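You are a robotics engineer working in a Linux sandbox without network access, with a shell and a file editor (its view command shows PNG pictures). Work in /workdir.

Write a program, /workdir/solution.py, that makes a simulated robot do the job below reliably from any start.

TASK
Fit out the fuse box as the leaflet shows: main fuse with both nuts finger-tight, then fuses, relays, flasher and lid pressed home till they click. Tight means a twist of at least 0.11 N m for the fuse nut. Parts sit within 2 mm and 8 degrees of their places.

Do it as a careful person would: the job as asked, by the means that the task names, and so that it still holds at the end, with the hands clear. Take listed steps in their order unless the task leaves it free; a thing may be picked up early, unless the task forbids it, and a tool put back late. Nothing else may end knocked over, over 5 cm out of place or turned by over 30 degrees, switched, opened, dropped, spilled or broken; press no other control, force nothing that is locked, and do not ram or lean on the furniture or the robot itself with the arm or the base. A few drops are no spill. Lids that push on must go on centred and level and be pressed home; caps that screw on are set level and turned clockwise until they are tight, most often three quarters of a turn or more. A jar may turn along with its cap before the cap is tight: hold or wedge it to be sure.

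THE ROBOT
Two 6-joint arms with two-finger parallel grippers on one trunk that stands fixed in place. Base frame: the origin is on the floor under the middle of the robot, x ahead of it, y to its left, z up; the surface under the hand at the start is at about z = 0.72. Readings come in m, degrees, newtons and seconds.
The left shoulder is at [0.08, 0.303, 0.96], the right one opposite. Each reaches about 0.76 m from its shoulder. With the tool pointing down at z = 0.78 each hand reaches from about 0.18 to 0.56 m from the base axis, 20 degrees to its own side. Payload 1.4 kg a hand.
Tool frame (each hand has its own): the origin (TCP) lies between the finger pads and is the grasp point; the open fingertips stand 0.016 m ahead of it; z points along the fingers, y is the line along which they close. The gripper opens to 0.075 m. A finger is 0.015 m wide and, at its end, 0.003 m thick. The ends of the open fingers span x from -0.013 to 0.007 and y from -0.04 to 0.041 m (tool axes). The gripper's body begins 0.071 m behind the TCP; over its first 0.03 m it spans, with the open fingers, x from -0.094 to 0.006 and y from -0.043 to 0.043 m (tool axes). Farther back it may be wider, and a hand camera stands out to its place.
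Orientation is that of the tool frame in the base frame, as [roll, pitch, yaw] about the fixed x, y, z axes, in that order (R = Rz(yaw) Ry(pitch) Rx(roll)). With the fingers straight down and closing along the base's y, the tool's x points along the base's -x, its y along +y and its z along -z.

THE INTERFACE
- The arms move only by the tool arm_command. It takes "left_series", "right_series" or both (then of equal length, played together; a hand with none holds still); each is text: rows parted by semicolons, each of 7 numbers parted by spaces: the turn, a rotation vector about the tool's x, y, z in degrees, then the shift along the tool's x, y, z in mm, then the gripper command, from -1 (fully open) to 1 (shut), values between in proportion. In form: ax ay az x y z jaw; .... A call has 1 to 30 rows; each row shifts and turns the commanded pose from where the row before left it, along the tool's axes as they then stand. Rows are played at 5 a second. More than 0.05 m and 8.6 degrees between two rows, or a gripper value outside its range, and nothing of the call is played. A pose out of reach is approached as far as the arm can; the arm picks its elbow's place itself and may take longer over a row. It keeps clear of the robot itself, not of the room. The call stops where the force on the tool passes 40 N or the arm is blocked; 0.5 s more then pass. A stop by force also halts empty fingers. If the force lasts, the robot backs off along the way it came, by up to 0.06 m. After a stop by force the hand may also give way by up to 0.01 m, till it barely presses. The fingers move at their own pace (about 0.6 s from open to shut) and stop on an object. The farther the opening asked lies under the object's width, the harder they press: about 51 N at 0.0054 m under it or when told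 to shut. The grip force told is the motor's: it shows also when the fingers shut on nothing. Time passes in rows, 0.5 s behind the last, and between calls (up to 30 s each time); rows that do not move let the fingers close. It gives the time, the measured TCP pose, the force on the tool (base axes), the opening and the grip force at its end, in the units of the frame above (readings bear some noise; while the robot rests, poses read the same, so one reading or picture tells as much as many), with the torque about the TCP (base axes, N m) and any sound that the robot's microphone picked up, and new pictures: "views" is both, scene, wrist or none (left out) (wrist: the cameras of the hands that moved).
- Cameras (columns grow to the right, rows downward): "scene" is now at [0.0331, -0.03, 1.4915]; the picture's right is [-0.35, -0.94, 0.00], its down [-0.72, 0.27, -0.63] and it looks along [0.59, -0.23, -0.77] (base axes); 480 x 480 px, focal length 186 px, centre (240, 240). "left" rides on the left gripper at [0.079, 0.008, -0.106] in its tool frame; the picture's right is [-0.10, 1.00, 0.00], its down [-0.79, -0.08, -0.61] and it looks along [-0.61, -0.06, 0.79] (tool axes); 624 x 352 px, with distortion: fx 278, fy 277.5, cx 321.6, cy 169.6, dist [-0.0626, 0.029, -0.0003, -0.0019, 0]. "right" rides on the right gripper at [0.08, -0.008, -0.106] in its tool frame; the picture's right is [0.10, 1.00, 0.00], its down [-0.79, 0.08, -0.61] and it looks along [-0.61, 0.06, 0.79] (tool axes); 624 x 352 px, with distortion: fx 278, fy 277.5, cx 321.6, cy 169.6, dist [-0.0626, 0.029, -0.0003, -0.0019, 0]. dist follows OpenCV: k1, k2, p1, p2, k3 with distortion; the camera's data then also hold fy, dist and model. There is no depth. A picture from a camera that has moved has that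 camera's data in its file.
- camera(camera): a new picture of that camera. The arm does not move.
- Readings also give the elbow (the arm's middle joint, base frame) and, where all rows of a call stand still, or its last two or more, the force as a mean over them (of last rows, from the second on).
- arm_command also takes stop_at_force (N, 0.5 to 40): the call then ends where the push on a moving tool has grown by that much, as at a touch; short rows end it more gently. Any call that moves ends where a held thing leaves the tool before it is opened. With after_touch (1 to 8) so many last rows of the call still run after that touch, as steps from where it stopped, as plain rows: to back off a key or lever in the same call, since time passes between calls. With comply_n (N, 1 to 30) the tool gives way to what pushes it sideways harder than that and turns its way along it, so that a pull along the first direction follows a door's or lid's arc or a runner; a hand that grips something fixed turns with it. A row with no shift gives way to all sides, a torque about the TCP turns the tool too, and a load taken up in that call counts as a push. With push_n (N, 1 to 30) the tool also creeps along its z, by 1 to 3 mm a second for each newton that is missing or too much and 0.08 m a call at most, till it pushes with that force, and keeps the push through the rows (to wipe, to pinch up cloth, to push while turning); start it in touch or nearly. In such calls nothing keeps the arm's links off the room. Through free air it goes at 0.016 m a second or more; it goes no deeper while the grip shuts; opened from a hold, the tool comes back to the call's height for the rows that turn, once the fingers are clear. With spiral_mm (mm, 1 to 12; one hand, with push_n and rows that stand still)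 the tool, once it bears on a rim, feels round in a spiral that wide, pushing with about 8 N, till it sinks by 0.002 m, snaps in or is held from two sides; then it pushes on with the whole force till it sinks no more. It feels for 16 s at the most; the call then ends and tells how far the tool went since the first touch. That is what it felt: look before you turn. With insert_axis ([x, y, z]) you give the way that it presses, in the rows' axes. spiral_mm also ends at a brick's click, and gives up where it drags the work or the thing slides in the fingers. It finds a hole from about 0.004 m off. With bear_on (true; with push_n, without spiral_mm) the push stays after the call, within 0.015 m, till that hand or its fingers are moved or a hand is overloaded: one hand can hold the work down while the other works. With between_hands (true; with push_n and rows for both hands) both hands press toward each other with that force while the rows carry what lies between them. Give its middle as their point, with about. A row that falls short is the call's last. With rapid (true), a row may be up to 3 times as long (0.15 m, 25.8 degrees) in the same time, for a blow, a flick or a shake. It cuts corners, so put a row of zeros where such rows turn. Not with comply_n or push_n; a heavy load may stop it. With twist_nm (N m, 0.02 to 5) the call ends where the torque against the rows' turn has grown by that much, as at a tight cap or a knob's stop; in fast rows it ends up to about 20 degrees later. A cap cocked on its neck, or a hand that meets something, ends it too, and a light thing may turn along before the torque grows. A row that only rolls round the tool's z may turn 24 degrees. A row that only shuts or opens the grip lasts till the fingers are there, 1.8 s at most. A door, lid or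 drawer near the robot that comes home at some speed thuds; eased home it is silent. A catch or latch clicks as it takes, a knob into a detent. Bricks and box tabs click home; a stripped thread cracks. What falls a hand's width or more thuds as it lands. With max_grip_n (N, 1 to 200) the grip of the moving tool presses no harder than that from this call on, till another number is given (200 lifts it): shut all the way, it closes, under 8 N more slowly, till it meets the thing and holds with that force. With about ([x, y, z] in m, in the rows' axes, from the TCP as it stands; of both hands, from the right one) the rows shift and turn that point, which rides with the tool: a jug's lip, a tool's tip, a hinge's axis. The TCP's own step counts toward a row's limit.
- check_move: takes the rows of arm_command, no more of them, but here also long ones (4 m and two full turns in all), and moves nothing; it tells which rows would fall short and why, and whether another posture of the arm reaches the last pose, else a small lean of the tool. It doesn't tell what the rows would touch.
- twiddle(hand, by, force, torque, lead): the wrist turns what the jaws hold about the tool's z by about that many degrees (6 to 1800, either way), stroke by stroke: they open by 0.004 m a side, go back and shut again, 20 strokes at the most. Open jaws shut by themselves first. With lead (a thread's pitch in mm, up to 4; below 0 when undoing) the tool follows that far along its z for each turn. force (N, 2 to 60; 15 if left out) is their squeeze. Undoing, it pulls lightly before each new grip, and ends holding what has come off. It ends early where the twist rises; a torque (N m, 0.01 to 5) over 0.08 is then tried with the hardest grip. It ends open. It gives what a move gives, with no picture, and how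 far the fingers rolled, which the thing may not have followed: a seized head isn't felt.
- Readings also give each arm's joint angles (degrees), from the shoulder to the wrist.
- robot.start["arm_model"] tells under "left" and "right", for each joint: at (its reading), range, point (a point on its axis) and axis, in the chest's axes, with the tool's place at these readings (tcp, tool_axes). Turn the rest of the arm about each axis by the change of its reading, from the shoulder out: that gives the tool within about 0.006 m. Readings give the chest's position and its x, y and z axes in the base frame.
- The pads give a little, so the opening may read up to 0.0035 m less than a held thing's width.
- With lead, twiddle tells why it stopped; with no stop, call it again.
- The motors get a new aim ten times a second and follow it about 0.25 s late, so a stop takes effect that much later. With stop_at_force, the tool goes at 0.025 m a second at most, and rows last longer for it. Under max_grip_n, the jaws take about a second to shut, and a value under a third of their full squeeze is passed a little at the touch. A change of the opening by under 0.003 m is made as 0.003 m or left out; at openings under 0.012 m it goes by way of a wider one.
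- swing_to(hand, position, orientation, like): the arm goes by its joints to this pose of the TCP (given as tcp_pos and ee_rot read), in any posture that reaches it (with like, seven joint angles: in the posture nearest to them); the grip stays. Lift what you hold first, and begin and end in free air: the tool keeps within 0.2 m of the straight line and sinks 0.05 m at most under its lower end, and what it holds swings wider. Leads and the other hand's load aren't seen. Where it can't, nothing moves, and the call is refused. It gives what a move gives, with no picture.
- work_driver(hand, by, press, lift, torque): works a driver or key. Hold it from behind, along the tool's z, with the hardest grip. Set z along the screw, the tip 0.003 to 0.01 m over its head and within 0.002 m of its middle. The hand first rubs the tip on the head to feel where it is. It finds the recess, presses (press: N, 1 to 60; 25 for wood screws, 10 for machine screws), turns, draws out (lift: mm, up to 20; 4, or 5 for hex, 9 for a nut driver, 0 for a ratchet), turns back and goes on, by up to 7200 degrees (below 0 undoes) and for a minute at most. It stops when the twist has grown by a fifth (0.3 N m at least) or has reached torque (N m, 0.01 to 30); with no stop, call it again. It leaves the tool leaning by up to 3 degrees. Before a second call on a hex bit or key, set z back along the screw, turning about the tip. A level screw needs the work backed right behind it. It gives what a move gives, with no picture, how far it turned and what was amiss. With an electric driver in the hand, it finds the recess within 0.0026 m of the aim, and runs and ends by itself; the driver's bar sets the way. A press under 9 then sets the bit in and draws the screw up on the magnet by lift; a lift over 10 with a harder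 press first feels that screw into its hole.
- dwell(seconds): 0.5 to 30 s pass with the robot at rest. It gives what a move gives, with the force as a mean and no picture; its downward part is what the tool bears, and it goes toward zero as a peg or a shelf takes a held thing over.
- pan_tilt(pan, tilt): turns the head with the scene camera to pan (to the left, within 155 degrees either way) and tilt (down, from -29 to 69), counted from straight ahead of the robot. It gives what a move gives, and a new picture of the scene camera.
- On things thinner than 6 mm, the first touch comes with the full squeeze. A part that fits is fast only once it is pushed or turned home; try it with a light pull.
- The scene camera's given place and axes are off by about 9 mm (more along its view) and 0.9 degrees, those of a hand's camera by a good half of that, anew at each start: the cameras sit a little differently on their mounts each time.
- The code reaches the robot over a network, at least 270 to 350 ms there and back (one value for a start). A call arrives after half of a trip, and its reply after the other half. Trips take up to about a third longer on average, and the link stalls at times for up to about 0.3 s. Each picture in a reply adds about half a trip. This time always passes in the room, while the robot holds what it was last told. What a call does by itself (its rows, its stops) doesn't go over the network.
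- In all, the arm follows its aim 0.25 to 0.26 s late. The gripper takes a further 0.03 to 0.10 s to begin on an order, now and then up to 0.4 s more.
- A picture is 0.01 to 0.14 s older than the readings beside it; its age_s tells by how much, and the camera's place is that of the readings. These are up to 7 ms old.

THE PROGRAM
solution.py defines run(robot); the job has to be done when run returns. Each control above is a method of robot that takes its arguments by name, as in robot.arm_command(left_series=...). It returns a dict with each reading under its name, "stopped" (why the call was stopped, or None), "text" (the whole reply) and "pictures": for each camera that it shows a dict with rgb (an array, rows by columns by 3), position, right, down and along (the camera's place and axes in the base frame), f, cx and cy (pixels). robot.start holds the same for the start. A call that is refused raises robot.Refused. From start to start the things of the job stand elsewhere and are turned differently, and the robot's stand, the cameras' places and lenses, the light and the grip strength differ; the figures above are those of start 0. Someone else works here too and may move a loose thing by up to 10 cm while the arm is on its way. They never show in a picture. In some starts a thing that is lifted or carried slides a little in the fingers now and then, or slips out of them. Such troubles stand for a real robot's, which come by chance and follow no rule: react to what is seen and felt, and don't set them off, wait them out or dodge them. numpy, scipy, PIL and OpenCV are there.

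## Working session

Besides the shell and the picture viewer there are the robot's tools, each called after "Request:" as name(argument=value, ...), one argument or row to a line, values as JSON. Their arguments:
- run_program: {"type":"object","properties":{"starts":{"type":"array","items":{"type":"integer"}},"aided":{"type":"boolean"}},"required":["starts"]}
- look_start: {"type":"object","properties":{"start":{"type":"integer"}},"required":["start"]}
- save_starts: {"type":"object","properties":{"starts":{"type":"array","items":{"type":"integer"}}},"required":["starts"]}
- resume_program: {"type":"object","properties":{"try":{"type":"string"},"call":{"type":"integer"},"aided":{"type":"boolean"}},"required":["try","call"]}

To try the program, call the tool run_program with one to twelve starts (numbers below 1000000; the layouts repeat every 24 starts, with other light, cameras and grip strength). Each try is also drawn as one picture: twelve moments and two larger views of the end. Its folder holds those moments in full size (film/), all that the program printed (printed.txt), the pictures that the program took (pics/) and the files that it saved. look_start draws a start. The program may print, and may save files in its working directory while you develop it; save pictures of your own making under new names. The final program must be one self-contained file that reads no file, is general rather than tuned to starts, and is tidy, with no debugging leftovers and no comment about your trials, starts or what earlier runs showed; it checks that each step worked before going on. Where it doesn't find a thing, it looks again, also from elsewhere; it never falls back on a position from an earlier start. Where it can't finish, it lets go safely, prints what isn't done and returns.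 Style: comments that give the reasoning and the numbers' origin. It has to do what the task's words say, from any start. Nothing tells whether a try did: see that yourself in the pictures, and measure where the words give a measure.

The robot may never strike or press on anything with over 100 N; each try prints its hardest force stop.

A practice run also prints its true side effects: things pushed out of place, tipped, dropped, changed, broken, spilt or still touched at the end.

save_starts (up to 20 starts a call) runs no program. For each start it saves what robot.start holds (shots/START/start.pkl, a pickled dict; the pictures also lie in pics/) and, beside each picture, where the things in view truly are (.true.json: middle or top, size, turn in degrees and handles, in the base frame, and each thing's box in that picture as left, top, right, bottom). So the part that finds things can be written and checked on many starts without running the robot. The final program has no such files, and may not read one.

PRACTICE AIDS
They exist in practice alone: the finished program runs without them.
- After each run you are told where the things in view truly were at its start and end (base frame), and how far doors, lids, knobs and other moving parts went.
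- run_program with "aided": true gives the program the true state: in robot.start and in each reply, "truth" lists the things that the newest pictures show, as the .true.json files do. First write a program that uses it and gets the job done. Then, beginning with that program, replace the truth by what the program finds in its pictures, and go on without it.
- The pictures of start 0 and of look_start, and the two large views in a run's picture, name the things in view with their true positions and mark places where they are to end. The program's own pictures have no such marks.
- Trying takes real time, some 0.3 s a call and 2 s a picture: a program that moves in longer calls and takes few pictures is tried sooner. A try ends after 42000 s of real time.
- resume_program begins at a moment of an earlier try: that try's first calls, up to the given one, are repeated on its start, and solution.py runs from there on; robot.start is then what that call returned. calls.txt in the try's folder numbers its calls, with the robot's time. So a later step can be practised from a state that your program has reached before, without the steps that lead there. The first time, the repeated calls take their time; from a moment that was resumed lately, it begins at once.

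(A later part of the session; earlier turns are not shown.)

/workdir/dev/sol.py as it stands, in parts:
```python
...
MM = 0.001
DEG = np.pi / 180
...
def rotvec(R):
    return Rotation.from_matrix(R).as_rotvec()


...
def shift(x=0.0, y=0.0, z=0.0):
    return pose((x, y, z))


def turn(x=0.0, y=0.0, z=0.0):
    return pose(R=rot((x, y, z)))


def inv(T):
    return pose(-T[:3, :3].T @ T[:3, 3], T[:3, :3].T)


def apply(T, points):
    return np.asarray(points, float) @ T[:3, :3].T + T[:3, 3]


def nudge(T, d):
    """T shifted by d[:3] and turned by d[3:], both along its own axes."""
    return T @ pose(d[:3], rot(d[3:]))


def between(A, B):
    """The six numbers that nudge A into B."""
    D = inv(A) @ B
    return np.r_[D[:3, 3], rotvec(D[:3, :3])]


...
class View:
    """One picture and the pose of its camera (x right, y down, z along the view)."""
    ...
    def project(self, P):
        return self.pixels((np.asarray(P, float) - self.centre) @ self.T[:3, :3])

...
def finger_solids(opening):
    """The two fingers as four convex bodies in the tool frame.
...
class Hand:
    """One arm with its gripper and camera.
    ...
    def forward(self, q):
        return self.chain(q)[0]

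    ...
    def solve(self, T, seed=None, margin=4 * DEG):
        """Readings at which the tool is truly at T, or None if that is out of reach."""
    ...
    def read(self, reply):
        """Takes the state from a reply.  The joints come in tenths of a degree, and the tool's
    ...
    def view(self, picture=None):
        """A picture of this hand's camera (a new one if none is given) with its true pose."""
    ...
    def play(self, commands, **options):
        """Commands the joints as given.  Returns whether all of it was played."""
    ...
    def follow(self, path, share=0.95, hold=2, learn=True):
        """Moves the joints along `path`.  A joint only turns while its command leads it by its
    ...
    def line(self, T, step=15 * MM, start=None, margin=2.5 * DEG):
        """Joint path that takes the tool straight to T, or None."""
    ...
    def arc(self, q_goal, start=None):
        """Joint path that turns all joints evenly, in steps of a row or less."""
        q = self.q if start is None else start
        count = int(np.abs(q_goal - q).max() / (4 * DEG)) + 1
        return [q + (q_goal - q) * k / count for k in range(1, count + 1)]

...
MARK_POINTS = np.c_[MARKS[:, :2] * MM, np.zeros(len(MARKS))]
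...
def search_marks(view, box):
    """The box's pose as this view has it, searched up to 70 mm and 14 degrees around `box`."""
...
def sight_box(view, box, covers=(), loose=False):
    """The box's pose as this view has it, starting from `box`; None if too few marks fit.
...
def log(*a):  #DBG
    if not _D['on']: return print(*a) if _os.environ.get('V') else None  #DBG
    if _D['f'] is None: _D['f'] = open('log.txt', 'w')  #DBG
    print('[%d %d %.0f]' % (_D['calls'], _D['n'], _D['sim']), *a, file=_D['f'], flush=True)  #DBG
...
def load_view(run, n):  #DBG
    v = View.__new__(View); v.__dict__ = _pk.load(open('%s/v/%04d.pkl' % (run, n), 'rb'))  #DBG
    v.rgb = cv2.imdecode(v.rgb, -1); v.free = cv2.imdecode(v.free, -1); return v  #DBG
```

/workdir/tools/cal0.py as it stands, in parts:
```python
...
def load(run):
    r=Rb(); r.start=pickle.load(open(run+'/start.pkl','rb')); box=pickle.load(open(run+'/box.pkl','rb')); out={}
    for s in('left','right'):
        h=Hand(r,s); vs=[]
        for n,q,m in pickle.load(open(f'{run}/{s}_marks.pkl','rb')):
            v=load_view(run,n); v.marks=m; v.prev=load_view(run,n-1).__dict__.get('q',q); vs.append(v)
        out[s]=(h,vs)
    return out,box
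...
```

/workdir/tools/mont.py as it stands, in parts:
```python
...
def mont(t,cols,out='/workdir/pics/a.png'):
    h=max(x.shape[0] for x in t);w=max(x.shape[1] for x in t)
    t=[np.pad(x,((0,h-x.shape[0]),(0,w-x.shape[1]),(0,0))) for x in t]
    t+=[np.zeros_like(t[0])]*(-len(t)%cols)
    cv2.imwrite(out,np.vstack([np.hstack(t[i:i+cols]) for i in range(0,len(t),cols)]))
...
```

```bash
cd /workdir && export OMP_NUM_THREADS=1 && cat > tools/cal1.py <<'E'
from cal0 import *
run,s=sys.argv[1:3]
D,box=load(run);h,vs=D[s]
prior=np.r_[[2*DEG]*6,[5*MM]*3,[.7*DEG]*3,.02,.02,.002,.1]
def res(x):
    y=x*prior;out=[x*.3];B=box@shift(*y[12:15])@turn(z=y[15]);E=nudge(h.eye,y[6:12])
    for i,v in enumerate(vs):
        v.T=h.forward(v.q+y[:6])@E
        out.append((v.project(apply(B,MARK_POINTS[v.marks[0]]))-v.marks[1]).ravel())
    return np.concatenate(out)
f=least_squares(res,np.zeros(16),loss='cauchy',max_nfev=25);y=f.x*prior;res(f.x)
B=box@shift(*y[12:15])@turn(z=y[15])
for v in vs:
    e=v.project(apply(B,MARK_POINTS[v.marks[0]]))-v.marks[1];T=v.T.copy()
    def r2(d):
        v.T=nudge(T,d);return (v.project(apply(B,MARK_POINTS[v.marks[0]]))-v.marks[1]).ravel()
    g=least_squares(r2,np.zeros(6))
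    print(v.n,len(e),'e',e.mean(0),'sd %.2f pnp %.2f'%(e.std(0).mean(),g.fun.std()),'q',(v.q/DEG).round().astype(int),np.sign(v.q-v.prev).astype(int))
E
python3 tools/cal1.py runs/011_start12 right; python3 tools/cal1.py runs/011_start12 left
```

```text
2 13 e [ 1.52 -0.06] sd 0.14 pnp 0.05 q [27 29 83 43 90  1] [0 0 0 0 0 0]
3 13 e [0.31 0.49] sd 0.13 pnp 0.08 q [ 27  32  90  27  94 -19] [ 1  1  1 -1  1 -1]
4 15 e [-0.05  0.18] sd 0.15 pnp 0.07 q [ 23  37  84  29  86 -31] [-1  1 -1  1 -1 -1]
5 13 e [-1.2 -1.4] sd 0.28 pnp 0.07 q [ 24  48  63  46  83 -37] [ 1  1 -1  1 -1 -1]
6 11 e [-0.35 -0.02] sd 0.11 pnp 0.08 q [ 29  50  55  57  98 -48] [ 1  1 -1  1  1 -1]
7 13 e [-0.67 -1.41] sd 0.20 pnp 0.08 q [ 30  45  69  45  94 -53] [ 1 -1  1 -1 -1 -1]
8 12 e [0.04 0.52] sd 0.22 pnp 0.08 q [ 21  43  68  47  82 -64] [-1 -1 -1  1 -1 -1]
9 14 e [0.26 0.4 ] sd 0.23 pnp 0.09 q [ 18  50  59  56  67 -81] [-1  1 -1  1 -1 -1]
10 13 e [0.17 0.13] sd 0.13 pnp 0.07 q [ 24  51  43  75  88 -79] [ 1  1 -1  1  1  1]
11 14 e [ 0.22 -0.2 ] sd 0.17 pnp 0.08 q [   9   49   55   61   61 -108] [-1 -1  1 -1 -1 -1]
12 13 e [0.37 0.35] sd 0.15 pnp 0.13 q [ 46  52  61  50 123 -66] [ 1  1  1 -1  1  1]
13 13 e [-0.25 -1.64] sd 0.18 pnp 0.11 q [ 51  39  83  39 130 -46] [ 1 -1  1 -1  1  1]
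14 12 e [-0.28 -0.42] sd 0.20 pnp 0.07 q [ 36  33  86  33 107 -25] [-1 -1  1 -1 -1  1]
15 13 e [-1.23  0.74] sd 0.13 pnp 0.11 q [11 30 87 37 67 11] [-1 -1  1  1 -1  1]
17 7 e [-1.14  0.78] sd 0.19 pnp 0.12 q [22 51 48 58 83 43] [ 1  1 -1  1  1 -1]
18 13 e [ 0.28 -0.68] sd 0.19 pnp 0.08 q [28 56 42 65 95 32] [ 1  1 -1  1  1 -1]
19 11 e [-0.17  0.29] sd 0.12 pnp 0.06 q [ 8 51 69 41 57 72] [-1 -1  1 -1 -1  1]
20 11 e [ 0.09 -0.66] sd 0.14 pnp 0.08 q [ 5 56 59 47 52 74] [-1  1 -1  1 -1  1]
21 10 e [-0.03  1.81] sd 0.14 pnp 0.11 q [ 5 53 63 44 53 61] [ 1 -1  1 -1  1 -1]
22 12 e [ 0.44 -9.78] sd 0.58 pnp 0.10 q [16 62 30 73 77 95] [ 1  1 -1  1  1  1]
23 10 e [ 0.22 -0.35] sd 0.13 pnp 0.05 q [23 58 42 65 92 96] [ 1 -1  1 -1  1  1]
24 11 e [-0.5  -0.25] sd 0.22 pnp 0.09 q [ 18  18 114   9  79  85] [-1 -1  1 -1 -1 -1]
25 15 e [1.4  0.62] sd 0.36 pnp 0.07 q [ 26  60  40  66  86 -32] [ 1  1 -1  1  1 -1]
26 11 e [-1.07  0.12] sd 0.24 pnp 0.11 q [29 54 51 48 88 -3] [ 1 -1  1 -1  1  1]
27 11 e [-0.13 -0.24] sd 0.11 pnp 0.06 q [ 39  48  59  47 102  -8] [ 1 -1  1 -1  1 -1]
28 11 e [ 1.42 -0.07] sd 0.17 pnp 0.13 q [34 44 64 43 94 -1] [-1 -1  1 -1 -1  1]
29 11 e [0.38 0.06] sd 0.23 pnp 0.10 q [ 26  54  51  50  77 -17] [-1  1 -1  1 -1 -1]
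30 11 e [ 0.76 -0.18] sd 0.20 pnp 0.11 q [ 19  62  39  54  65 -12] [-1  1 -1  1 -1  1]
31 13 e [-8.53  2.03] sd 2.00 pnp 0.08 q [ 20  70  26  64  66 -29] [ 1  1 -1  1  1 -1]
32 13 e [-0.21 -0.62] sd 0.24 pnp 0.09 q [ 28  58  40  62  78 -41] [ 1 -1  1 -1  1 -1]
33 14 e [-0.06  0.02] sd 0.29 pnp 0.08 q [ 17  49  52  60  67 -58] [-1 -1  1 -1 -1 -1]
34 14 e [ 0.25 -1.12] sd 0.23 pnp 0.11 q [ 20  56  44  60  66 -68] [ 1  1 -1  1 -1 -1]
35 13 e [-0.09  0.73] sd 0.41 pnp 0.08 q [ 35  49  62  45  92 -96] [ 1 -1  1 -1  1 -1]
36 11 e [-0.46  0.22] sd 0.23 pnp 0.07 q [ 53  59  47  59 127 -68] [ 1  1 -1  1  1  1]
37 13 e [0.2  0.53] sd 0.17 pnp 0.07 q [ 52  54  64  44 132 -70] [-1 -1  1 -1  1 -1]
38 10 e [ 0.27 -1.85] sd 0.20 pnp 0.06 q [ 55  61  44  59 130 -42] [ 1  1 -1  1 -1  1]
39 8 e [-5.75  5.04] sd 0.83 pnp 0.07 q [ 40  63  30  66 100 -28] [-1  1 -1  1 -1  1]
40 15 e [1.53 8.87] sd 1.49 pnp 0.08 q [ 33  60  26  77  96 -86] [-1 -1 -1  1 -1 -1]
41 11 e [-0.9  -1.09] sd 0.24 pnp 0.10 q [17 42 79 30 61 36] [-1 -1  1 -1 -1  1]
42 8 e [-0.41  0.7 ] sd 0.14 pnp 0.07 q [ 7 49 66 41 52 55] [-1  1 -1  1 -1  1]
43 12 e [-0.46  1.19] sd 0.26 pnp 0.07 q [ 7 46 68 45 52 72] [ 1 -1  1  1  1  1]
44 9 e [ 0.2  -0.52] sd 0.18 pnp 0.07 q [14 42 80 30 65 87] [ 1 -1  1 -1  1  1]
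45 9 e [-0.38 -0.09] sd 0.18 pnp 0.16 q [18 37 87 23 66 76] [ 1 -1  1 -1  1 -1]
46 10 e [-0.33 -0.51] sd 0.18 pnp 0.14 q [12 46 80 24 53 79] [-1  1 -1  1 -1  1]
47 9 e [-0.06 -0.09] sd 0.18 pnp 0.06 q [30 34 84 30 92 95] [ 1 -1  1  1  1  1]
48 10 e [0.53 0.75] sd 0.18 pnp 0.15 q [ 36  37  80  32 101  78] [ 1  1 -1  1  1 -1]
49 10 e [1.04 0.24] sd 0.21 pnp 0.14 q [36 52 47 56 98 77] [ 1  1 -1  1 -1 -1]
```

```bash
cd /workdir && sed -n '40,46p;62,68p;78,84p' runs/011_start12/trace.txt | cut -c1-230; sed -n '60,70p' runs/011_start12/calls.txt | cut -c1-200
```

```text
40 103.4 86/4 send r tip [ 586.83 -111.05  870.21] q [ 4.78 56.37 59.29 46.6  51.81 73.8 ] F [1.37 0.3  0.25] M [0.01 0.06 0.02] op 0.075 0.2 
41 106.4 89/4 send r tip [ 577.32 -115.13  870.48] q [ 5.1  53.4  62.99 44.1  53.29 60.59] F [ 0.7 -0.3 -0.5] M [-0.04  0.01 -0.03] op 0.075 0.0 
42 107.7 90/4 send r tip [ 577.32 -115.13  870.48] q [ 5.1  53.4  62.99 44.1  53.29 60.59] F [ 1.51 -0.1   0.05] M [0.   0.05 0.  ] op 0.075 0.0 
43 111.7 93/4 send r tip [592.17 -56.99 905.97] q [16.42 61.73 30.13 72.53 77.48 95.35] F [-0.5  0.7  0.7] M [ 0.06  0.   -0.01] op 0.075 0.1 
44 112.9 94/4 send r tip [592.17 -57.1  905.94] q [16.4  61.73 30.13 72.53 77.47 95.3 ] F [0.04 0.01 0.19] M [ 0.05 -0.05  0.03] op 0.075 0.1 
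45 116.0 96/4 send r tip [579.19 -41.47 866.17] q [22.83 58.41 41.71 64.99 92.46 96.31] F [-0.2  0.2 -0.1] M [-0.02  0.    0.02] op 0.075 0.1 
46 117.2 97/4 send r tip [579.07 -41.45 865.74] q [22.83 58.46 41.69 65.01 92.45 96.31] F [ 0.2  -0.12 -0.16] M [0.01 0.03 0.02] op 0.075 0.0 
62 165.7 137/6 send l tip [578.3   53.07 850.86] q [ 18.89  62.22  39.01  54.39  64.68 -12.29] F [ 0.9  0.  -0.4] M [ 0.    0.   -0.01] op 0.075 0.1 
63 166.9 138/6 send l tip [578.34  53.1  850.82] q [ 18.89  62.18  39.1   54.32  64.68 -12.29] F [ 1.3  -0.12  0.39] M [ 0.02  0.   -0.02] op 0.075 0.1 
64 170.1 142/6 send l tip [583.9   55.35 836.7 ] q [ 19.91  70.28  24.59  63.91  65.8  -29.16] F [ 1.8 -0.5 -0.3] M [0.01 0.02 0.  ] op 0.075 0.1 
65 171.4 143/6 send l tip [581.89  55.87 831.84] q [ 19.92  70.27  25.59  63.52  65.79 -29.09] F [ 3.26 -0.88 -0.1 ] M [0.04 0.06 0.01] op 0.075 0.0 
66 174.4 145/6 send l tip [549.43  34.15 866.37] q [ 27.82  57.69  40.11  61.84  78.09 -41.  ] F [ 2.  -1.6  0. ] M [0.03 0.05 0.03] op 0.075 0.0 
67 175.6 146/6 send l tip [549.06  33.89 866.52] q [ 27.86  57.62  40.21  61.81  78.11 -40.98] F [ 2.47 -1.04  0.61] M [-0.01  0.08  0.03] op 0.075 0.1 
68 178.8 149/6 send l tip [565.78 114.9  890.2 ] q [ 16.59  48.89  52.08  59.89  67.38 -58.38] F [ 1.3 -0.8  1.1] M [0.   0.05 0.  ] op 0.075 0.0 
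78 202.3 172/7 send l tip [480.75 -50.16 873.56] q [ 54.99  61.23  43.62  59.31 129.88 -41.68] F [-0.1  0.9 -0.1] M [-0.02  0.01 -0.06] op 0.075 0.0 
79 203.6 173/7 send l tip [480.72 -50.22 873.46] q [ 55.    61.19  43.71  59.22 129.89 -41.68] F [ 0.47 -0.73  0.33] M [ 0.01 -0.02 -0.02] op 0.075 0.1 
80 207.7 178/7 send l tip [522.19 -24.03 872.6 ] q [ 40.4   63.1   29.79  65.9   99.61 -27.74] F [-0.7 -0.4  0.3] M [-0.03 -0.03  0.  ] op 0.075 0.0 
81 208.9 179/7 send l tip [522.21 -23.98 872.6 ] q [ 40.4   63.1   29.79  65.9   99.61 -27.74] F [-0.92  0.55 -0.16] M [-0.03 -0.01  0.01] op 0.075 0.0 
82 214.6 184/7 send l tip [570.75  44.58 924.86] q [ 33.11  59.72  25.91  76.8   95.77 -85.51] F [ 0.6 -1.2 -0.1] M [-0.02 -0.04  0.03] op 0.075 0.0 
83 215.8 185/7 send l tip [570.45  44.65 924.33] q [ 33.12  59.72  26.01  76.8   95.77 -85.5 ] F [ 1.54 -1.69  0.56] M [0.02 0.03 0.03] op 0.075 0.0 
84 223.4 193/7 send l tip [529.98  45.85 872.38] q [17.88 43.2  75.28 33.1  63.2  28.32] F [ 4.2 -0.3 -0.3] M [0.09 0.06 0.02] op 0.075 0.0 
60 103.8 s camera
61 106.4 s arm_command
62 107.7 s arm_command
63 108.0 s camera
64 111.7 s arm_command
65 112.9 s arm_command
66 113.3 s camera
67 116.0 s arm_command
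68 117.2 s arm_command
69 117.5 s camera
70 123.2 s arm_command
```

```bash
cd /workdir && ls runs/011_start12/pics | head -5; cat > tools/cal2.py <<'E'
from cal0 import *
import json,glob
run=sys.argv[1];D,box=load(run)
js=sorted(f for f in glob.glob(run+'/pics/*.json') if 'true' not in f and not f.split('/')[-1].startswith('000'))
print(len(js),js[:3])
for s,(h,vs) in D.items():
    for v in vs:
        p=json.load(open(js[v.n-1]));p['rgb']=v.rgb
        d=between(h.forward(v.q)@h.eye,View(p).T)/[MM,MM,MM,DEG,DEG,DEG]
        if np.abs(d).max()>.25:print(v.n,js[v.n-1][-16:],d,p.get('age_s'))
E
python3 tools/cal2.py runs/011_start12
```

```text
000_left.json
000_left.png
000_right.json
000_right.png
000_scene.json
81 ['runs/011_start12/pics/004_scene.json', 'runs/011_start12/pics/008_right.json', 'runs/011_start12/pics/012_right.json']
26 cs/102_left.json [-0.01 -0.02 -0.39  0.04  0.04  0.07] 0.054
27 cs/106_left.json [-0.25  0.04  0.02 -0.01  0.01  0.07] 0.032
36 cs/137_left.json [-0.13 -0.24 -0.28  0.08 -0.01 -0.01] 0.04
37 cs/140_left.json [ 0.22 -0.03 -0.44  0.06 -0.01  0.05] 0.027
38 cs/144_left.json [-0.26  0.24 -0.14  0.03  0.01  0.02] 0.054
39 cs/147_left.json [ 0.22 -0.29 -0.21  0.    0.05  0.05] 0.035
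42 cs/159_left.json [-0.19 -0.25 -0.42  0.02 -0.03  0.06] 0.041
43 cs/162_left.json [-0.27 -0.32 -0.11  0.02 -0.03  0.03] 0.036
45 cs/169_left.json [ 0.05 -0.08 -0.32 -0.01 -0.07  0.04] 0.026
47 cs/176_left.json [-0.05 -0.27 -0.12  0.04 -0.05  0.02] 0.026
49 cs/182_left.json [-0.21  0.01 -0.34  0.06  0.01  0.03] 0.024
3 s/012_right.json [-0.26 -0.1   0.29  0.02  0.04  0.02] 0.028
4 s/015_right.json [-0.28 -0.17 -0.06  0.04  0.03  0.  ] 0.033
6 s/023_right.json [ 0.03 -0.21  0.51  0.02  0.05 -0.  ] 0.027
7 s/026_right.json [-0.29 -0.27  0.16  0.04  0.05 -0.02] 0.038
9 s/034_right.json [-0.26 -0.16  0.02  0.06  0.03  0.  ] 0.04
11 s/041_right.json [-0.35  0.04  0.2   0.03  0.06 -0.01] 0.043
12 s/046_right.json [-0.29 -0.25  0.18  0.03  0.04 -0.01] 0.027
13 s/050_right.json [-0.29 -0.06  0.39 -0.02  0.03 -0.02] 0.049
14 s/053_right.json [-0.34 -0.29 -0.   -0.01  0.05  0.02] 0.038
18 s/069_right.json [-0.08 -0.07  0.33  0.02  0.    0.01] 0.045
19 s/073_right.json [-0.03  0.26  0.27  0.01  0.03  0.  ] 0.051
24 s/091_right.json [-0.06 -0.26  0.1   0.03  0.06  0.  ] 0.026
```

```bash
cd /workdir && export OMP_NUM_THREADS=1 && python3 - <<'E'
import re
s=open('tools/cal1.py').read()
s=s[:s.index("    print(v.n")]+'''    Tt=nudge(T,g.x)@inv(nudge(h.eye,y[6:12]));R=h.forward(v.q);o=h.offsets.copy();q=h.solve(Tt,v.q,-1)
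    print(v.n,'e',e.mean(0).round(1),'dp',((Tt[:3,3]-R[:3,3])/MM).round(1),'dr',(rotvec(Tt[:3,:3]@R[:3,:3].T)/DEG).round(1),'dq',None if q is None else ((q-v.q)/DEG).round(1),'q',(v.q/DEG).round().astype(int))
'''
open('tools/cal1.py','w').write(s)
E
python3 tools/cal1.py runs/011_start12 right | cut -c1-170; python3 tools/cal1.py runs/011_start12 left | sed -n '1,17p'
```

```text
2 e [ 1.5 -0.1] dp [8.4 9.2 0.5] dr [ 1.8 -2.4  2.7] dq [ 0.2 -0.   0.7 -3.7 -1.6 -2.1] q [27 29 83 43 90  1]
3 e [0.3 0.5] dp [9.7 8.  2. ] dr [ 1.6 -2.3  2.7] dq [-0.1  0.2  0.2 -3.3 -1.9 -2.2] q [ 27  32  90  27  94 -19]
4 e [-0.1  0.2] dp [10.3  7.4  2.8] dr [ 1.4 -2.6  2.5] dq [-0.   0.3 -0.  -3.  -1.6 -2.1] q [ 23  37  84  29  86 -31]
5 e [-1.2 -1.4] dp [11.3  6.3  1.1] dr [ 1.7 -2.5  2.3] dq [-0.2  0.4 -0.1 -2.9 -1.6 -2.1] q [ 24  48  63  46  83 -37]
6 e [-0.4 -0. ] dp [10.4  9.2 -1.7] dr [ 2.1 -1.8  2.3] dq [-0.1  0.3  0.3 -3.3 -1.6 -1.9] q [ 29  50  55  57  98 -48]
7 e [-0.7 -1.4] dp [10.9  8.5 -0.5] dr [ 1.9 -1.8  2.3] dq [-0.2  0.5 -0.3 -2.9 -1.6 -2. ] q [ 30  45  69  45  94 -53]
8 e [0.  0.5] dp [11.1  9.5  2.3] dr [ 1.4 -2.7  2.4] dq [ 0.2  0.4 -0.3 -2.8 -1.2 -1.9] q [ 21  43  68  47  82 -64]
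9 e [0.3 0.4] dp [11.8  8.7  2.7] dr [ 1.7 -2.9  2.2] dq [ 0.1  0.8 -1.1 -2.1 -1.3 -1.9] q [ 18  50  59  56  67 -81]
10 e [0.2 0.1] dp [11.  11.  -0.8] dr [ 1.9 -2.1  2.2] dq [ 0.2  0.8 -0.9 -2.5 -1.3 -1.7] q [ 24  51  43  75  88 -79]
11 e [ 0.2 -0.2] dp [12.3  6.9  4.6] dr [ 1.3 -3.5  2. ] dq [ 0.1  0.5 -0.7 -2.5 -1.3 -1.9] q [   9   49   55   61   61 -108]
12 e [0.4 0.3] dp [ 6.1 10.5 -4.8] dr [ 1.9 -0.4  2.1] dq [ 0.   0.4  0.3 -3.4 -1.6 -2. ] q [ 46  52  61  50 123 -66]
13 e [-0.3 -1.6] dp [ 6.2  9.7 -4.9] dr [ 1.5 -0.3  1.9] dq [-0.   0.7  0.  -3.3 -1.3 -2. ] q [ 51  39  83  39 130 -46]
14 e [-0.3 -0.4] dp [8.8 8.5 0.2] dr [ 1.8 -1.5  2.6] dq [-0.2  0.1  0.4 -3.5 -1.9 -2.3] q [ 36  33  86  33 107 -25]
15 e [-1.2  0.7] dp [10.   3.2  3. ] dr [ 1.2 -3.5  2.1] dq [-0.2  0.1  0.2 -3.2 -1.6 -2. ] q [11 30 87 37 67 11]
17 e [-1.1  0.8] dp [8.4 6.1 1.8] dr [ 1.6 -2.6  2.2] dq [-0.   0.1  0.3 -3.1 -1.4 -1.9] q [22 51 48 58 83 43]
18 e [ 0.3 -0.7] dp [ 7.8  8.3 -1.8] dr [ 2.1 -2.1  2.4] dq [ 0.  -0.5  1.9 -4.3 -1.6 -2. ] q [28 56 42 65 95 32]
19 e [-0.2  0.3] dp [6.2 3.4 3.2] dr [ 1.2 -3.9  1.9] dq [ 0.  -0.   0.4 -3.4 -1.3 -1.8] q [ 8 51 69 41 57 72]
20 e [ 0.1 -0.7] dp [5.9 3.2 3. ] dr [ 1.3 -4.   1.9] dq [ 0.   0.1  0.4 -3.4 -1.5 -1.8] q [ 5 56 59 47 52 74]
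21 e [-0.   1.8] dp [7.4 1.1 2.9] dr [ 1.3 -3.9  1.7] dq [-0.2  0.2  0.  -3.1 -1.6 -1.8] q [ 5 53 63 44 53 61]
22 e [ 0.4 -9.8] dp [ 6.9 16.5 -2. ] dr [ 1.7 -2.8  3.2] dq [ 1.   2.6 -3.5 -1.8 -1.4 -1.9] q [16 62 30 73 77 95]
23 e [ 0.2 -0.3] dp [7.  8.6 0.1] dr [ 1.8 -2.5  2.4] dq [ 0.1 -0.5  1.9 -4.5 -1.3 -1.9] q [23 58 42 65 92 96]
24 e [-0.5 -0.3] dp [3.8 6.1 5.7] dr [ 0.9 -3.3  2.7] dq [ 0.1  0.   0.6 -3.6 -1.5 -2.1] q [ 18  18 114   9  79  85]
25 e [1.4 0.6] dp [10.5 10.6 -2.7] dr [ 2.  -2.   2.5] dq [ 0.2  1.  -1.1 -2.5 -1.5 -2. ] q [ 26  60  40  66  86 -32]
26 e [-1.1  0.1] dp [ 5.3 -4.8 -3.1] dr [-3.1 -0.3  0.1] dq [-0.6 -0.   1.3 -3.1 -2.5  0.7] q [29 54 51 48 88 -3]
27 e [-0.1 -0.2] dp [ 5.9 -5.5 -6.4] dr [-3.3  0.4  0.3] dq [-0.8  0.5  0.6 -2.7 -2.7  0.8] q [ 39  48  59  47 102  -8]
28 e [ 1.4 -0.1] dp [ 6.3 -3.8 -3.6] dr [-3.2  0.1  0.1] dq [-0.9  0.3  0.8 -2.7 -2.7  0.6] q [34 44 64 43 94 -1]
29 e [0.4 0.1] dp [ 6.  -4.1 -2.4] dr [-2.9 -0.3  0.4] dq [-0.6  0.2  0.8 -2.8 -2.3  0.9] q [ 26  54  51  50  77 -17]
30 e [ 0.8 -0.2] dp [ 6.3 -1.4 -0.7] dr [-2.9 -0.5  0.3] dq [-0.8 -0.   1.3 -3.  -2.5  0.8] q [ 19  62  39  54  65 -12]
31 e [-8.5  2. ] dp [  5.  -13.9  -4.7] dr [-2.8  0.1 -0.6] dq None q [ 20  70  26  64  66 -29]
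32 e [-0.2 -0.6] dp [ 6.1 -5.1 -3.8] dr [-2.7  0.   0.7] dq [-0.6  0.8 -0.2 -2.  -2.2  1. ] q [ 28  58  40  62  78 -41]
33 e [-0.1  0. ] dp [ 5.9 -4.4 -0.9] dr [-2.6 -0.7  0.7] dq [-0.4  0.1  0.8 -2.6 -2.   1.1] q [ 17  49  52  60  67 -58]
34 e [ 0.2 -1.1] dp [ 6.2 -2.4 -1.4] dr [-2.6 -0.5  0.8] dq [-0.6  0.   0.9 -2.8 -2.1  1. ] q [ 20  56  44  60  66 -68]
35 e [-0.1  0.7] dp [ 4.4 -5.4 -5.2] dr [-2.7  0.1  0.6] dq [-0.4  0.7  0.1 -2.3 -1.9  1.1] q [ 35  49  62  45  92 -96]
36 e [-0.5  0.2] dp [  4.5  -4.4 -13.6] dr [-2.8  0.8  1.1] dq [-0.6  1.8 -1.4 -1.3 -2.1  1.4] q [ 53  59  47  59 127 -68]
37 e [0.2 0.5] dp [  4.8  -3.9 -12.8] dr [-2.9  0.7  0.7] dq [-0.6  1.5 -0.9 -1.6 -2.2  1.2] q [ 52  54  64  44 132 -70]
38 e [ 0.3 -1.8] dp [  6.5  -2.5 -14. ] dr [-3.3  1.   1. ] dq [-1.   0.9  0.2 -2.6 -2.6  0.9] q [ 55  61  44  59 130 -42]
39 e [-5.8  5. ] dp [  4.  -11.9  -9.3] dr [-3.2  0.6 -0.1] dq [-0.2  2.3 -2.6 -1.2 -2.8  0.8] q [ 40  63  30  66 100 -28]
40 e [1.5 8.9] dp [  3.1 -16.7  -8.4] dr [-2.8  0.3 -0.1] dq None q [ 33  60  26  77  96 -86]
41 e [-0.9 -1.1] dp [ 4.1 -2.   0.5] dr [-3.  -0.9 -0.2] dq [-0.7  0.2  1.3 -3.6 -2.7  0.7] q [17 42 79 30 61 36]
42 e [-0.4  0.7] dp [3.9 1.2 3.2] dr [-2.7 -1.3  0.6] dq [-0.7 -0.6  2.2 -4.  -2.3  1.2] q [ 7 49 66 41 52 55]
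```

```bash
cd /workdir && grep miss runs/011_start12/log.txt | cut -c1-75 | sed -n '18,23p;28,31p;37,40p'; cat > dev/e2.py <<'E'


def run(robot):
    box = _pk.load(open('/workdir/runs/011_start12/box.pkl', 'rb'))
    h = Hand(robot, 'right')
    h.offsets = np.array([-0.2, 0.57, -0.35, -2.91, -1.98, -2.04]) * DEG; h.eye = nudge(h.eye, [-.001, -.001, -.0075, 0.003, -.007, -.006])
    def shot(tag):
        h.play([h.command] * 2); v = h.view(); b = sight_box(v, box, loose=True)
        if b is None: b = sight_box(v, search_marks(v, box), loose=True)
        if b is None: return log(tag, None)
        e = (v.project(apply(box, MARK_POINTS[v.marks[0]])) - v.marks[1]).mean(0)
        log(tag, 'q', h.q / DEG, 'lag', (h.command - h.q) / DEG, 'e', e)
    q0 = np.array([26, 50, 55, 57, 90, 0.]) * DEG
    h.follow(h.arc(q0)); shot('0')
    for j in range(6):
        for d in (2, 0, -2, 0):
            q = h.q.copy(); q[j] = q0[j] + d * DEG
            h.follow([q]); shot('j%d %d' % (j + 1, d))
    for j3 in (45, 40, 36, 33, 30, 27, 24, 27, 30, 33, 36, 40):
        q = q0.copy(); q[2] = j3 * DEG; q[1] += .45 * (q0[2] - q[2]); q[3] += .55 * (q0[2] - q[2])
        h.follow(h.arc(q)); shot('j3=%d' % j3)
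    h.follow(h.arc(np.array([23, 58, 42, 65, 92, 96]) * DEG)); shot('23')
    q0 = np.array([16, 62, 30, 73, 77, 95]) * DEG
    h.follow(h.arc(q0)); shot('22')
    for d in (2, 0, -2, 0):
        q = h.q.copy(); q[0] = q0[0] + d * DEG
        h.follow([q]); shot('j1 %d' % d)
E
tools/build dev/e2.py
```

```text
[38 19 99] right miss [ 0.01  0.3   0.24  0.33  0.19 -0.07] (11, array([ 0.
[40 20 103] right miss [ 0.    0.28 -0.7   0.57 -0.1   0.05] (11, array([ 0
[42 21 108] right miss [-0.12  0.25 -0.03  0.    0.23  0.08] (10, array([-0
[44 22 113] right miss [ 0.02 -0.96  1.76 -1.32 -0.28 -0.25] (12, array([ 4
[46 23 117] right miss [ 0.03 -0.13  0.74 -0.06  0.05  0.26] (10, array([ 0
[48 24 124] right miss [ 0.21 -0.32 -0.29  0.41  0.01 -0.12] (11, array([ 1
[61 29 162] left miss [-0.06 -0.39  0.25 -0.38  0.05  0.31] (11, array([-0.
[63 30 167] left miss [-0.04 -0.24  0.19 -0.21  0.15 -0.17] (11, array([-8.
[65 31 171] left miss [-0.09  1.73 -0.83  1.22 -0.02  0.17] (13, array([-7.
[67 32 176] left miss [ 0.19  0.51 -0.13  0.08 -0.11  0.41] (13, array([-8.
[79 38 204] left miss [-0.13 -0.26  0.21 -0.17  0.08  0.04] (10, array([-6.
[81 39 209] left miss [ 0.02  0.2  -0.58  0.01  0.43 -0.01] (8, array([-6.3
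[83 40 216] left miss [ 0.18 -0.36  0.81 -0.43 -0.16  0.2 ] (15, array([ 0.
[86 41 226] left miss [ 0.03  0.5  -0.39  0.48  0.15 -0.17] (11, array([-1.
```

Request:
run_program(
  starts=[12],
)

```text
start 12: the program ran to its end; ended at 159 s after 129 calls; force stops 0; side effects: none; picture: runs/012_start12/film.png
truly, at the start (base frame, m): main fuse middle [0.539, 0.206, 0.726], turned 22.0 degrees; ten amp fuse middle [0.317, -0.158, 0.722], turned 65.0 degrees; fifteen amp fuse middle [0.675, -0.315, 0.722], turned -158.0 degrees; twenty amp fuse middle [0.48, 0.077, 0.722], turned 140.0 degrees; ten amp fuse middle [0.479, 0.032, 0.722], turned 174.0 degrees; thirty amp fuse middle [0.404, 0.074, 0.722], turned -160.0 degrees; five amp fuse middle [0.344, -0.219, 0.722], turned 79.0 degrees; twenty amp fuse middle [0.392, -0.404, 0.722], turned 65.0 degrees; horn relay middle [0.42, -0.037, 0.734], turned 60.0 degrees; fan relay middle [0.763, -0.31, 0.734], turned -35.0 degrees; pump relay middle [0.736, 0.055, 0.734], turned 80.0 degrees; flasher unit middle [0.34, -0.289, 0.734], turned -89.0 degrees; cartridge fuse middle [0.398, -0.288, 0.726], turned 83.0 degrees; cartridge fuse middle [0.752, -0.226, 0.726], turned -178.0 degrees; fuse nut middle [0.459, -0.073, 0.725], turned -160.0 degrees; fuse nut middle [0.578, 0.315, 0.725], turned -161.0 degrees
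truly, at the end (base frame, m): main fuse middle [0.539, 0.206, 0.726], turned 22.0 degrees; ten amp fuse middle [0.317, -0.158, 0.722], turned 65.0 degrees; fifteen amp fuse middle [0.675, -0.315, 0.722], turned -158.0 degrees; twenty amp fuse middle [0.48, 0.077, 0.722], turned 140.0 degrees; ten amp fuse middle [0.479, 0.032, 0.722], turned 174.0 degrees; thirty amp fuse middle [0.404, 0.074, 0.722], turned -160.0 degrees; five amp fuse middle [0.344, -0.219, 0.722], turned 79.0 degrees; twenty amp fuse middle [0.392, -0.404, 0.722], turned 65.0 degrees; horn relay middle [0.42, -0.037, 0.734], turned 60.0 degrees; fan relay middle [0.763, -0.31, 0.734], turned -35.0 degrees; pump relay middle [0.736, 0.055, 0.734], turned 80.0 degrees; flasher unit middle [0.34, -0.289, 0.734], turned -89.0 degrees; cartridge fuse middle [0.398, -0.288, 0.726], turned 83.0 degrees; cartridge fuse middle [0.752, -0.226, 0.726], turned -178.0 degrees; fuse nut middle [0.459, -0.073, 0.725], turned -160.0 degrees; fuse nut middle [0.578, 0.315, 0.725], turned -161.0 degrees
```

```bash
cd /workdir && cut -d']' -f2- $(tools/last)/log.txt; tail -1 $(tools/last)/trace.txt | cut -c1-40
```

```text
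 0 q [25.91 49.63 56.13 56.22 89.76  0.4 ] lag [ 0.09  0.37 -1.13  0.78  0.27 -0.4 ] e [-3.07 -1.12]
 j1 2 q [27.99 49.5  56.3  56.1  89.71  0.39] lag [ 0.01  0.13 -0.18  0.12  0.05  0.01] e [-1.78 -1.48]
 j1 0 q [25.89 49.59 56.2  56.2  89.78  0.48] lag [ 0.11 -0.09  0.11 -0.1  -0.07 -0.1 ] e [-2.59 -0.95]
 j1 -2 q [23.97 49.68 56.09 56.21 89.84  0.52] lag [ 0.03 -0.08  0.1  -0.01 -0.06 -0.04] e [-1.83 -0.91]
 j1 0 q [25.96 49.62 56.13 56.23 89.78  0.47] lag [ 0.04  0.05 -0.03 -0.01  0.05  0.05] e [-2.68 -1.15]
 j2 2 q [26.01 52.23 55.9  56.38 89.81  0.5 ] lag [-0.05 -0.23  0.23 -0.16 -0.03 -0.03] e [-3.   -1.19]
 j2 0 q [25.99 50.7  56.09 56.3  89.77  0.48] lag [ 0.03 -0.7  -0.19  0.08  0.04  0.02] e [-3.   -1.27]
 j2 -2 q [25.98 47.6  56.11 56.2  89.79  0.47] lag [ 0.01  0.4  -0.01  0.1  -0.01  0.01] e [-2.81 -1.13]
 j2 0 q [25.91 50.31 55.89 56.38 89.82  0.49] lag [ 0.07 -0.31  0.22 -0.18 -0.03 -0.02] e [-1.83 -1.16]
 j3 2 q [25.85 50.15 57.97 56.19 89.81  0.42] lag [ 0.05  0.17 -0.97  0.19  0.01  0.07] e [-1.47 -1.04]
 j3 0 q [25.82 50.31 54.62 56.3  89.78  0.5 ] lag [ 0.03 -0.16  0.38 -0.11  0.03 -0.08] e [-1.17 -1.23]
 j3 -2 q [25.89 50.39 53.18 56.37 89.79  0.48] lag [-0.07 -0.08 -0.18 -0.06 -0.01  0.02] e [-1.75 -1.45]
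 j3 0 q [25.91 50.32 54.42 56.33 89.78  0.49] lag [-0.02  0.07  0.58  0.04  0.01 -0.01] e [-2.05 -1.22]
 j4 2 q [25.92 50.3  54.47 58.96 89.8   0.41] lag [-0.02  0.02 -0.04  0.04 -0.02  0.09] e [-2.33 -0.92]
 j4 0 q [25.89 50.28 54.5  57.81 89.78  0.48] lag [ 0.04  0.01 -0.03 -0.81  0.03 -0.07] e [-1.94 -1.2 ]
 j4 -2 q [25.92 50.32 54.39 55.09 89.79  0.5 ] lag [-0.04 -0.03  0.11 -0.09 -0.01 -0.02] e [-2.05 -1.47]
 j4 0 q [25.91 50.3  54.4  57.5  89.82  0.49] lag [ 0.02  0.01 -0.01 -0.5  -0.04  0.  ] e [-1.88 -1.51]
 j5 2 q [25.98 50.32 54.4  57.49 91.63  0.48] lag [-0.07 -0.02  0.    0.01  0.37  0.02] e [-1.88 -1.23]
 j5 0 q [25.96 50.39 54.29 57.58 90.78  0.47] lag [ 0.01 -0.06  0.11 -0.09 -0.78  0.01] e [-3.36 -1.34]
 j5 -2 q [25.92 50.3  54.52 57.44 88.38  0.5 ] lag [ 0.05  0.08 -0.23  0.14 -0.38 -0.03] e [-2.97 -0.95]
 j5 0 q [25.97 50.36 54.39 57.52 89.78  0.47] lag [-0.05 -0.06  0.14 -0.08  0.22  0.03] e [-2.04 -0.86]
 j6 2 q [25.91 50.34 54.41 57.5  89.67  1.71] lag [ 0.06  0.02 -0.02  0.02  0.11  0.29] e [-2.1  -1.06]
 j6 0 q [25.91 50.32 54.41 57.49 89.7   0.01] lag [-0.    0.02  0.    0.01 -0.03 -0.01] e [-1.87 -1.35]
 j6 -2 q [25.91 50.32 54.41 57.49 89.68 -1.99] lag [ 0.    0.   -0.   -0.    0.02 -0.01] e [-1.87 -1.41]
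 j6 0 q [25.9  50.31 54.4  57.5  89.7   0.  ] lag [ 0.01  0.01  0.   -0.01 -0.02 -0.  ] e [-1.76 -1.41]
 j3=45 q [26.01 53.72 45.53 62.03 89.9   0.  ] lag [-0.04  0.78 -0.53  0.47  0.1  -0.  ] e [-2.33 -1.25]
 j3=40 q [25.91 56.8  40.4  65.3  89.9   0.06] lag [ 0.1  -0.05 -0.4  -0.05  0.1  -0.05] e [-1.86 -1.68]
 j3=36 q [25.92 58.9  35.7  68.   90.1   0.01] lag [ 0.08 -0.35  0.3  -0.55 -0.1  -0.01] e [ 0.34 -1.24]
 j3=33 q [26.08 59.06 33.1  68.44 90.05 -0.01] lag [-0.08  0.84 -0.1   0.66 -0.05  0.02] e [ 3.06 -0.36]
 j3=30 q [25.92 60.59 30.7  70.21 90.11  0.11] lag [ 0.08  0.66 -0.7   0.54 -0.11 -0.12] e [ 5.3  -0.62]
 j3=27 q [25.99 63.7  28.3  72.2  89.97 -0.2 ] lag [ 0.01 -1.1  -1.3   0.2   0.03  0.2 ] e [ 5.87 -0.72]
 j3=24 q [25.8  64.78 23.2  74.82 90.06  0.1 ] lag [ 0.19 -0.83  0.8  -0.77 -0.09 -0.1 ] e [ 8.1  -0.09]
 j3=27 q [25.97 62.3  29.   71.5  89.9  -0.01] lag [ 0.03  0.3  -2.    0.9   0.1   0.01] e [ 5.68 -0.82]
 j3=30 q [25.97 61.66 30.87 70.58 90.   -0.02] lag [ 0.01 -0.41 -0.87  0.17 -0.    0.  ] e [ 6.37 -1.05]
 j3=33 q [26.07 60.47 34.   69.03 89.79 -0.11] lag [-0.1  -0.57 -1.    0.07  0.21  0.1 ] e [ 4.22 -1.33]
 j3=36 q [26.18 58.4  36.9  67.4  89.79 -0.11] lag [-0.18  0.15 -0.9   0.05  0.21  0.11] e [ 2.68 -1.29]
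 j3=40 q [26.29 56.61 41.72 64.73 90.    0.05] lag [-0.29  0.14 -1.72  0.52 -0.   -0.05] e [-0.45 -1.47]
 23 q [23.09 57.11 42.5  65.1  91.94 95.69] lag [-0.09  0.89 -0.5  -0.1   0.06  0.31] e [-1.45 -0.49]
 22 q [15.9  60.82 31.41 71.7  77.21 95.18] lag [ 0.1   1.18 -1.41  1.3  -0.21 -0.18] e [-0.3  -7.11]
 j1 2 q [18.02 60.8  32.93 71.55 77.17 95.13] lag [-0.02  0.01 -1.52  0.16  0.03  0.05] e [-0.94 -6.32]
 j1 0 q [15.7  60.87 33.99 71.32 77.21 95.11] lag [ 0.3  -0.06 -1.07  0.23 -0.03  0.03] e [-0.59 -5.09]
 j1 -2 q [14.07 60.92 34.01 71.31 77.22 95.19] lag [-0.07 -0.05 -0.02  0.   -0.01 -0.08] e [-0.69 -6.69]
 j1 0 q [15.98 60.91 34.3  71.32 77.21 95.11] lag [ 0.02  0.01 -0.29 -0.    0.02  0.08] e [-0.59 -5.73]
86 158.0 140/3 send r tip [584.56 -59.24
```

```bash
cd /workdir
export OMP_NUM_THREADS=1; cat > tools/fing0.py <<'E'
from cal0 import *
def calib(h,vs,box):
    vs=[v for v in vs if v.q[2]>39*DEG]
    prior=np.r_[[2*DEG]*6,[5*MM]*3,[.7*DEG]*3,.02,.02,.002,.1]
    def res(x):
        y=x*prior;out=[x*.7];B=box@shift(*y[12:15])@turn(z=y[15]);E=nudge(h.eye,y[6:12])
        for i,v in enumerate(vs):
            v.T=h.forward(v.q+y[:6])@E
            out.append((v.project(apply(B,MARK_POINTS[v.marks[0]]))-v.marks[1]).ravel()/3)
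        return np.concatenate(out)
    f=least_squares(res,np.zeros(16),max_nfev=25);y=f.x*prior
    print(h.side,y[:6]/DEG,y[6:9]/MM,y[9:12]/DEG,y[12:15]/MM,'rms',3*f.fun[16:].std())
    h.offsets=y[:6];h.eye=nudge(h.eye,y[6:12]);return box@shift(*y[12:15])@turn(z=y[15])
def openings(run,side):
    out=[]
    for l in open(run+'/log.txt'):
        if 'opening' in l:
            v=load_view(run,int(l.split()[1]))
            if v.side==side:out.append(v)
    return out
if __name__=='__main__':
  t=[]
  for run in sys.argv[1:]:
    D,box=load(run)
    for s,(h,vs) in D.items():
        calib(h,vs,box)
        for v in [openings(run,s)[i] for i in(2,4)]:
            v.T=h.eye;S=4;x0,y0=(222 if v.opening<.05 else 212),100
            im=cv2.resize(v.rgb[y0:y0+70,x0:x0+200,::-1],None,fx=S,fy=S,interpolation=cv2.INTER_CUBIC);im=(255*(im/255)**.6).astype(np.uint8)
            for k,P in enumerate(finger_solids(v.opening)):
                if k%2==0:
                    for a,b in[(0,1),(2,3),(0,2),(1,3),(0,4),(2,6),(1,5),(3,7)]:
                        u=(v.project(P[[a,b]])-(x0,y0)+.5)*S;cv2.line(im,*[tuple(map(int,p)) for p in u],(0,255,0),1)
            t.append(im)
  mont(t,2)
E
cd tools; python3 fing0.py ../runs/011_start0 ../runs/011_start12
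```

```text
left [ 0.31  0.82 -0.47 -1.05  1.45 -1.71] [3.32 3.47 6.96] [-0.53 -0.26 -0.1 ] [-0.13  2.9   0.06] rms 0.7790400691304686
right [-0.01  0.41 -0.14 -1.15 -0.05  0.58] [-2.96  4.48 -5.69] [-0.17  0.1   0.33] [0.48 0.2  0.12] rms 0.5640334995137131
left [-0.95  0.7   0.05 -2.29 -2.95  0.57] [ 1.85  0.56 -6.74] [ 0.73  0.14 -0.09] [-0.76 -8.3   0.36] rms 0.6681432749839353
right [-0.22  0.6  -0.37 -2.88 -2.   -2.2 ] [-0.83 -0.92 -7.37] [ 0.24 -0.44 -0.63] [-0.52  1.59  0.56] rms 0.7466905674897164
```

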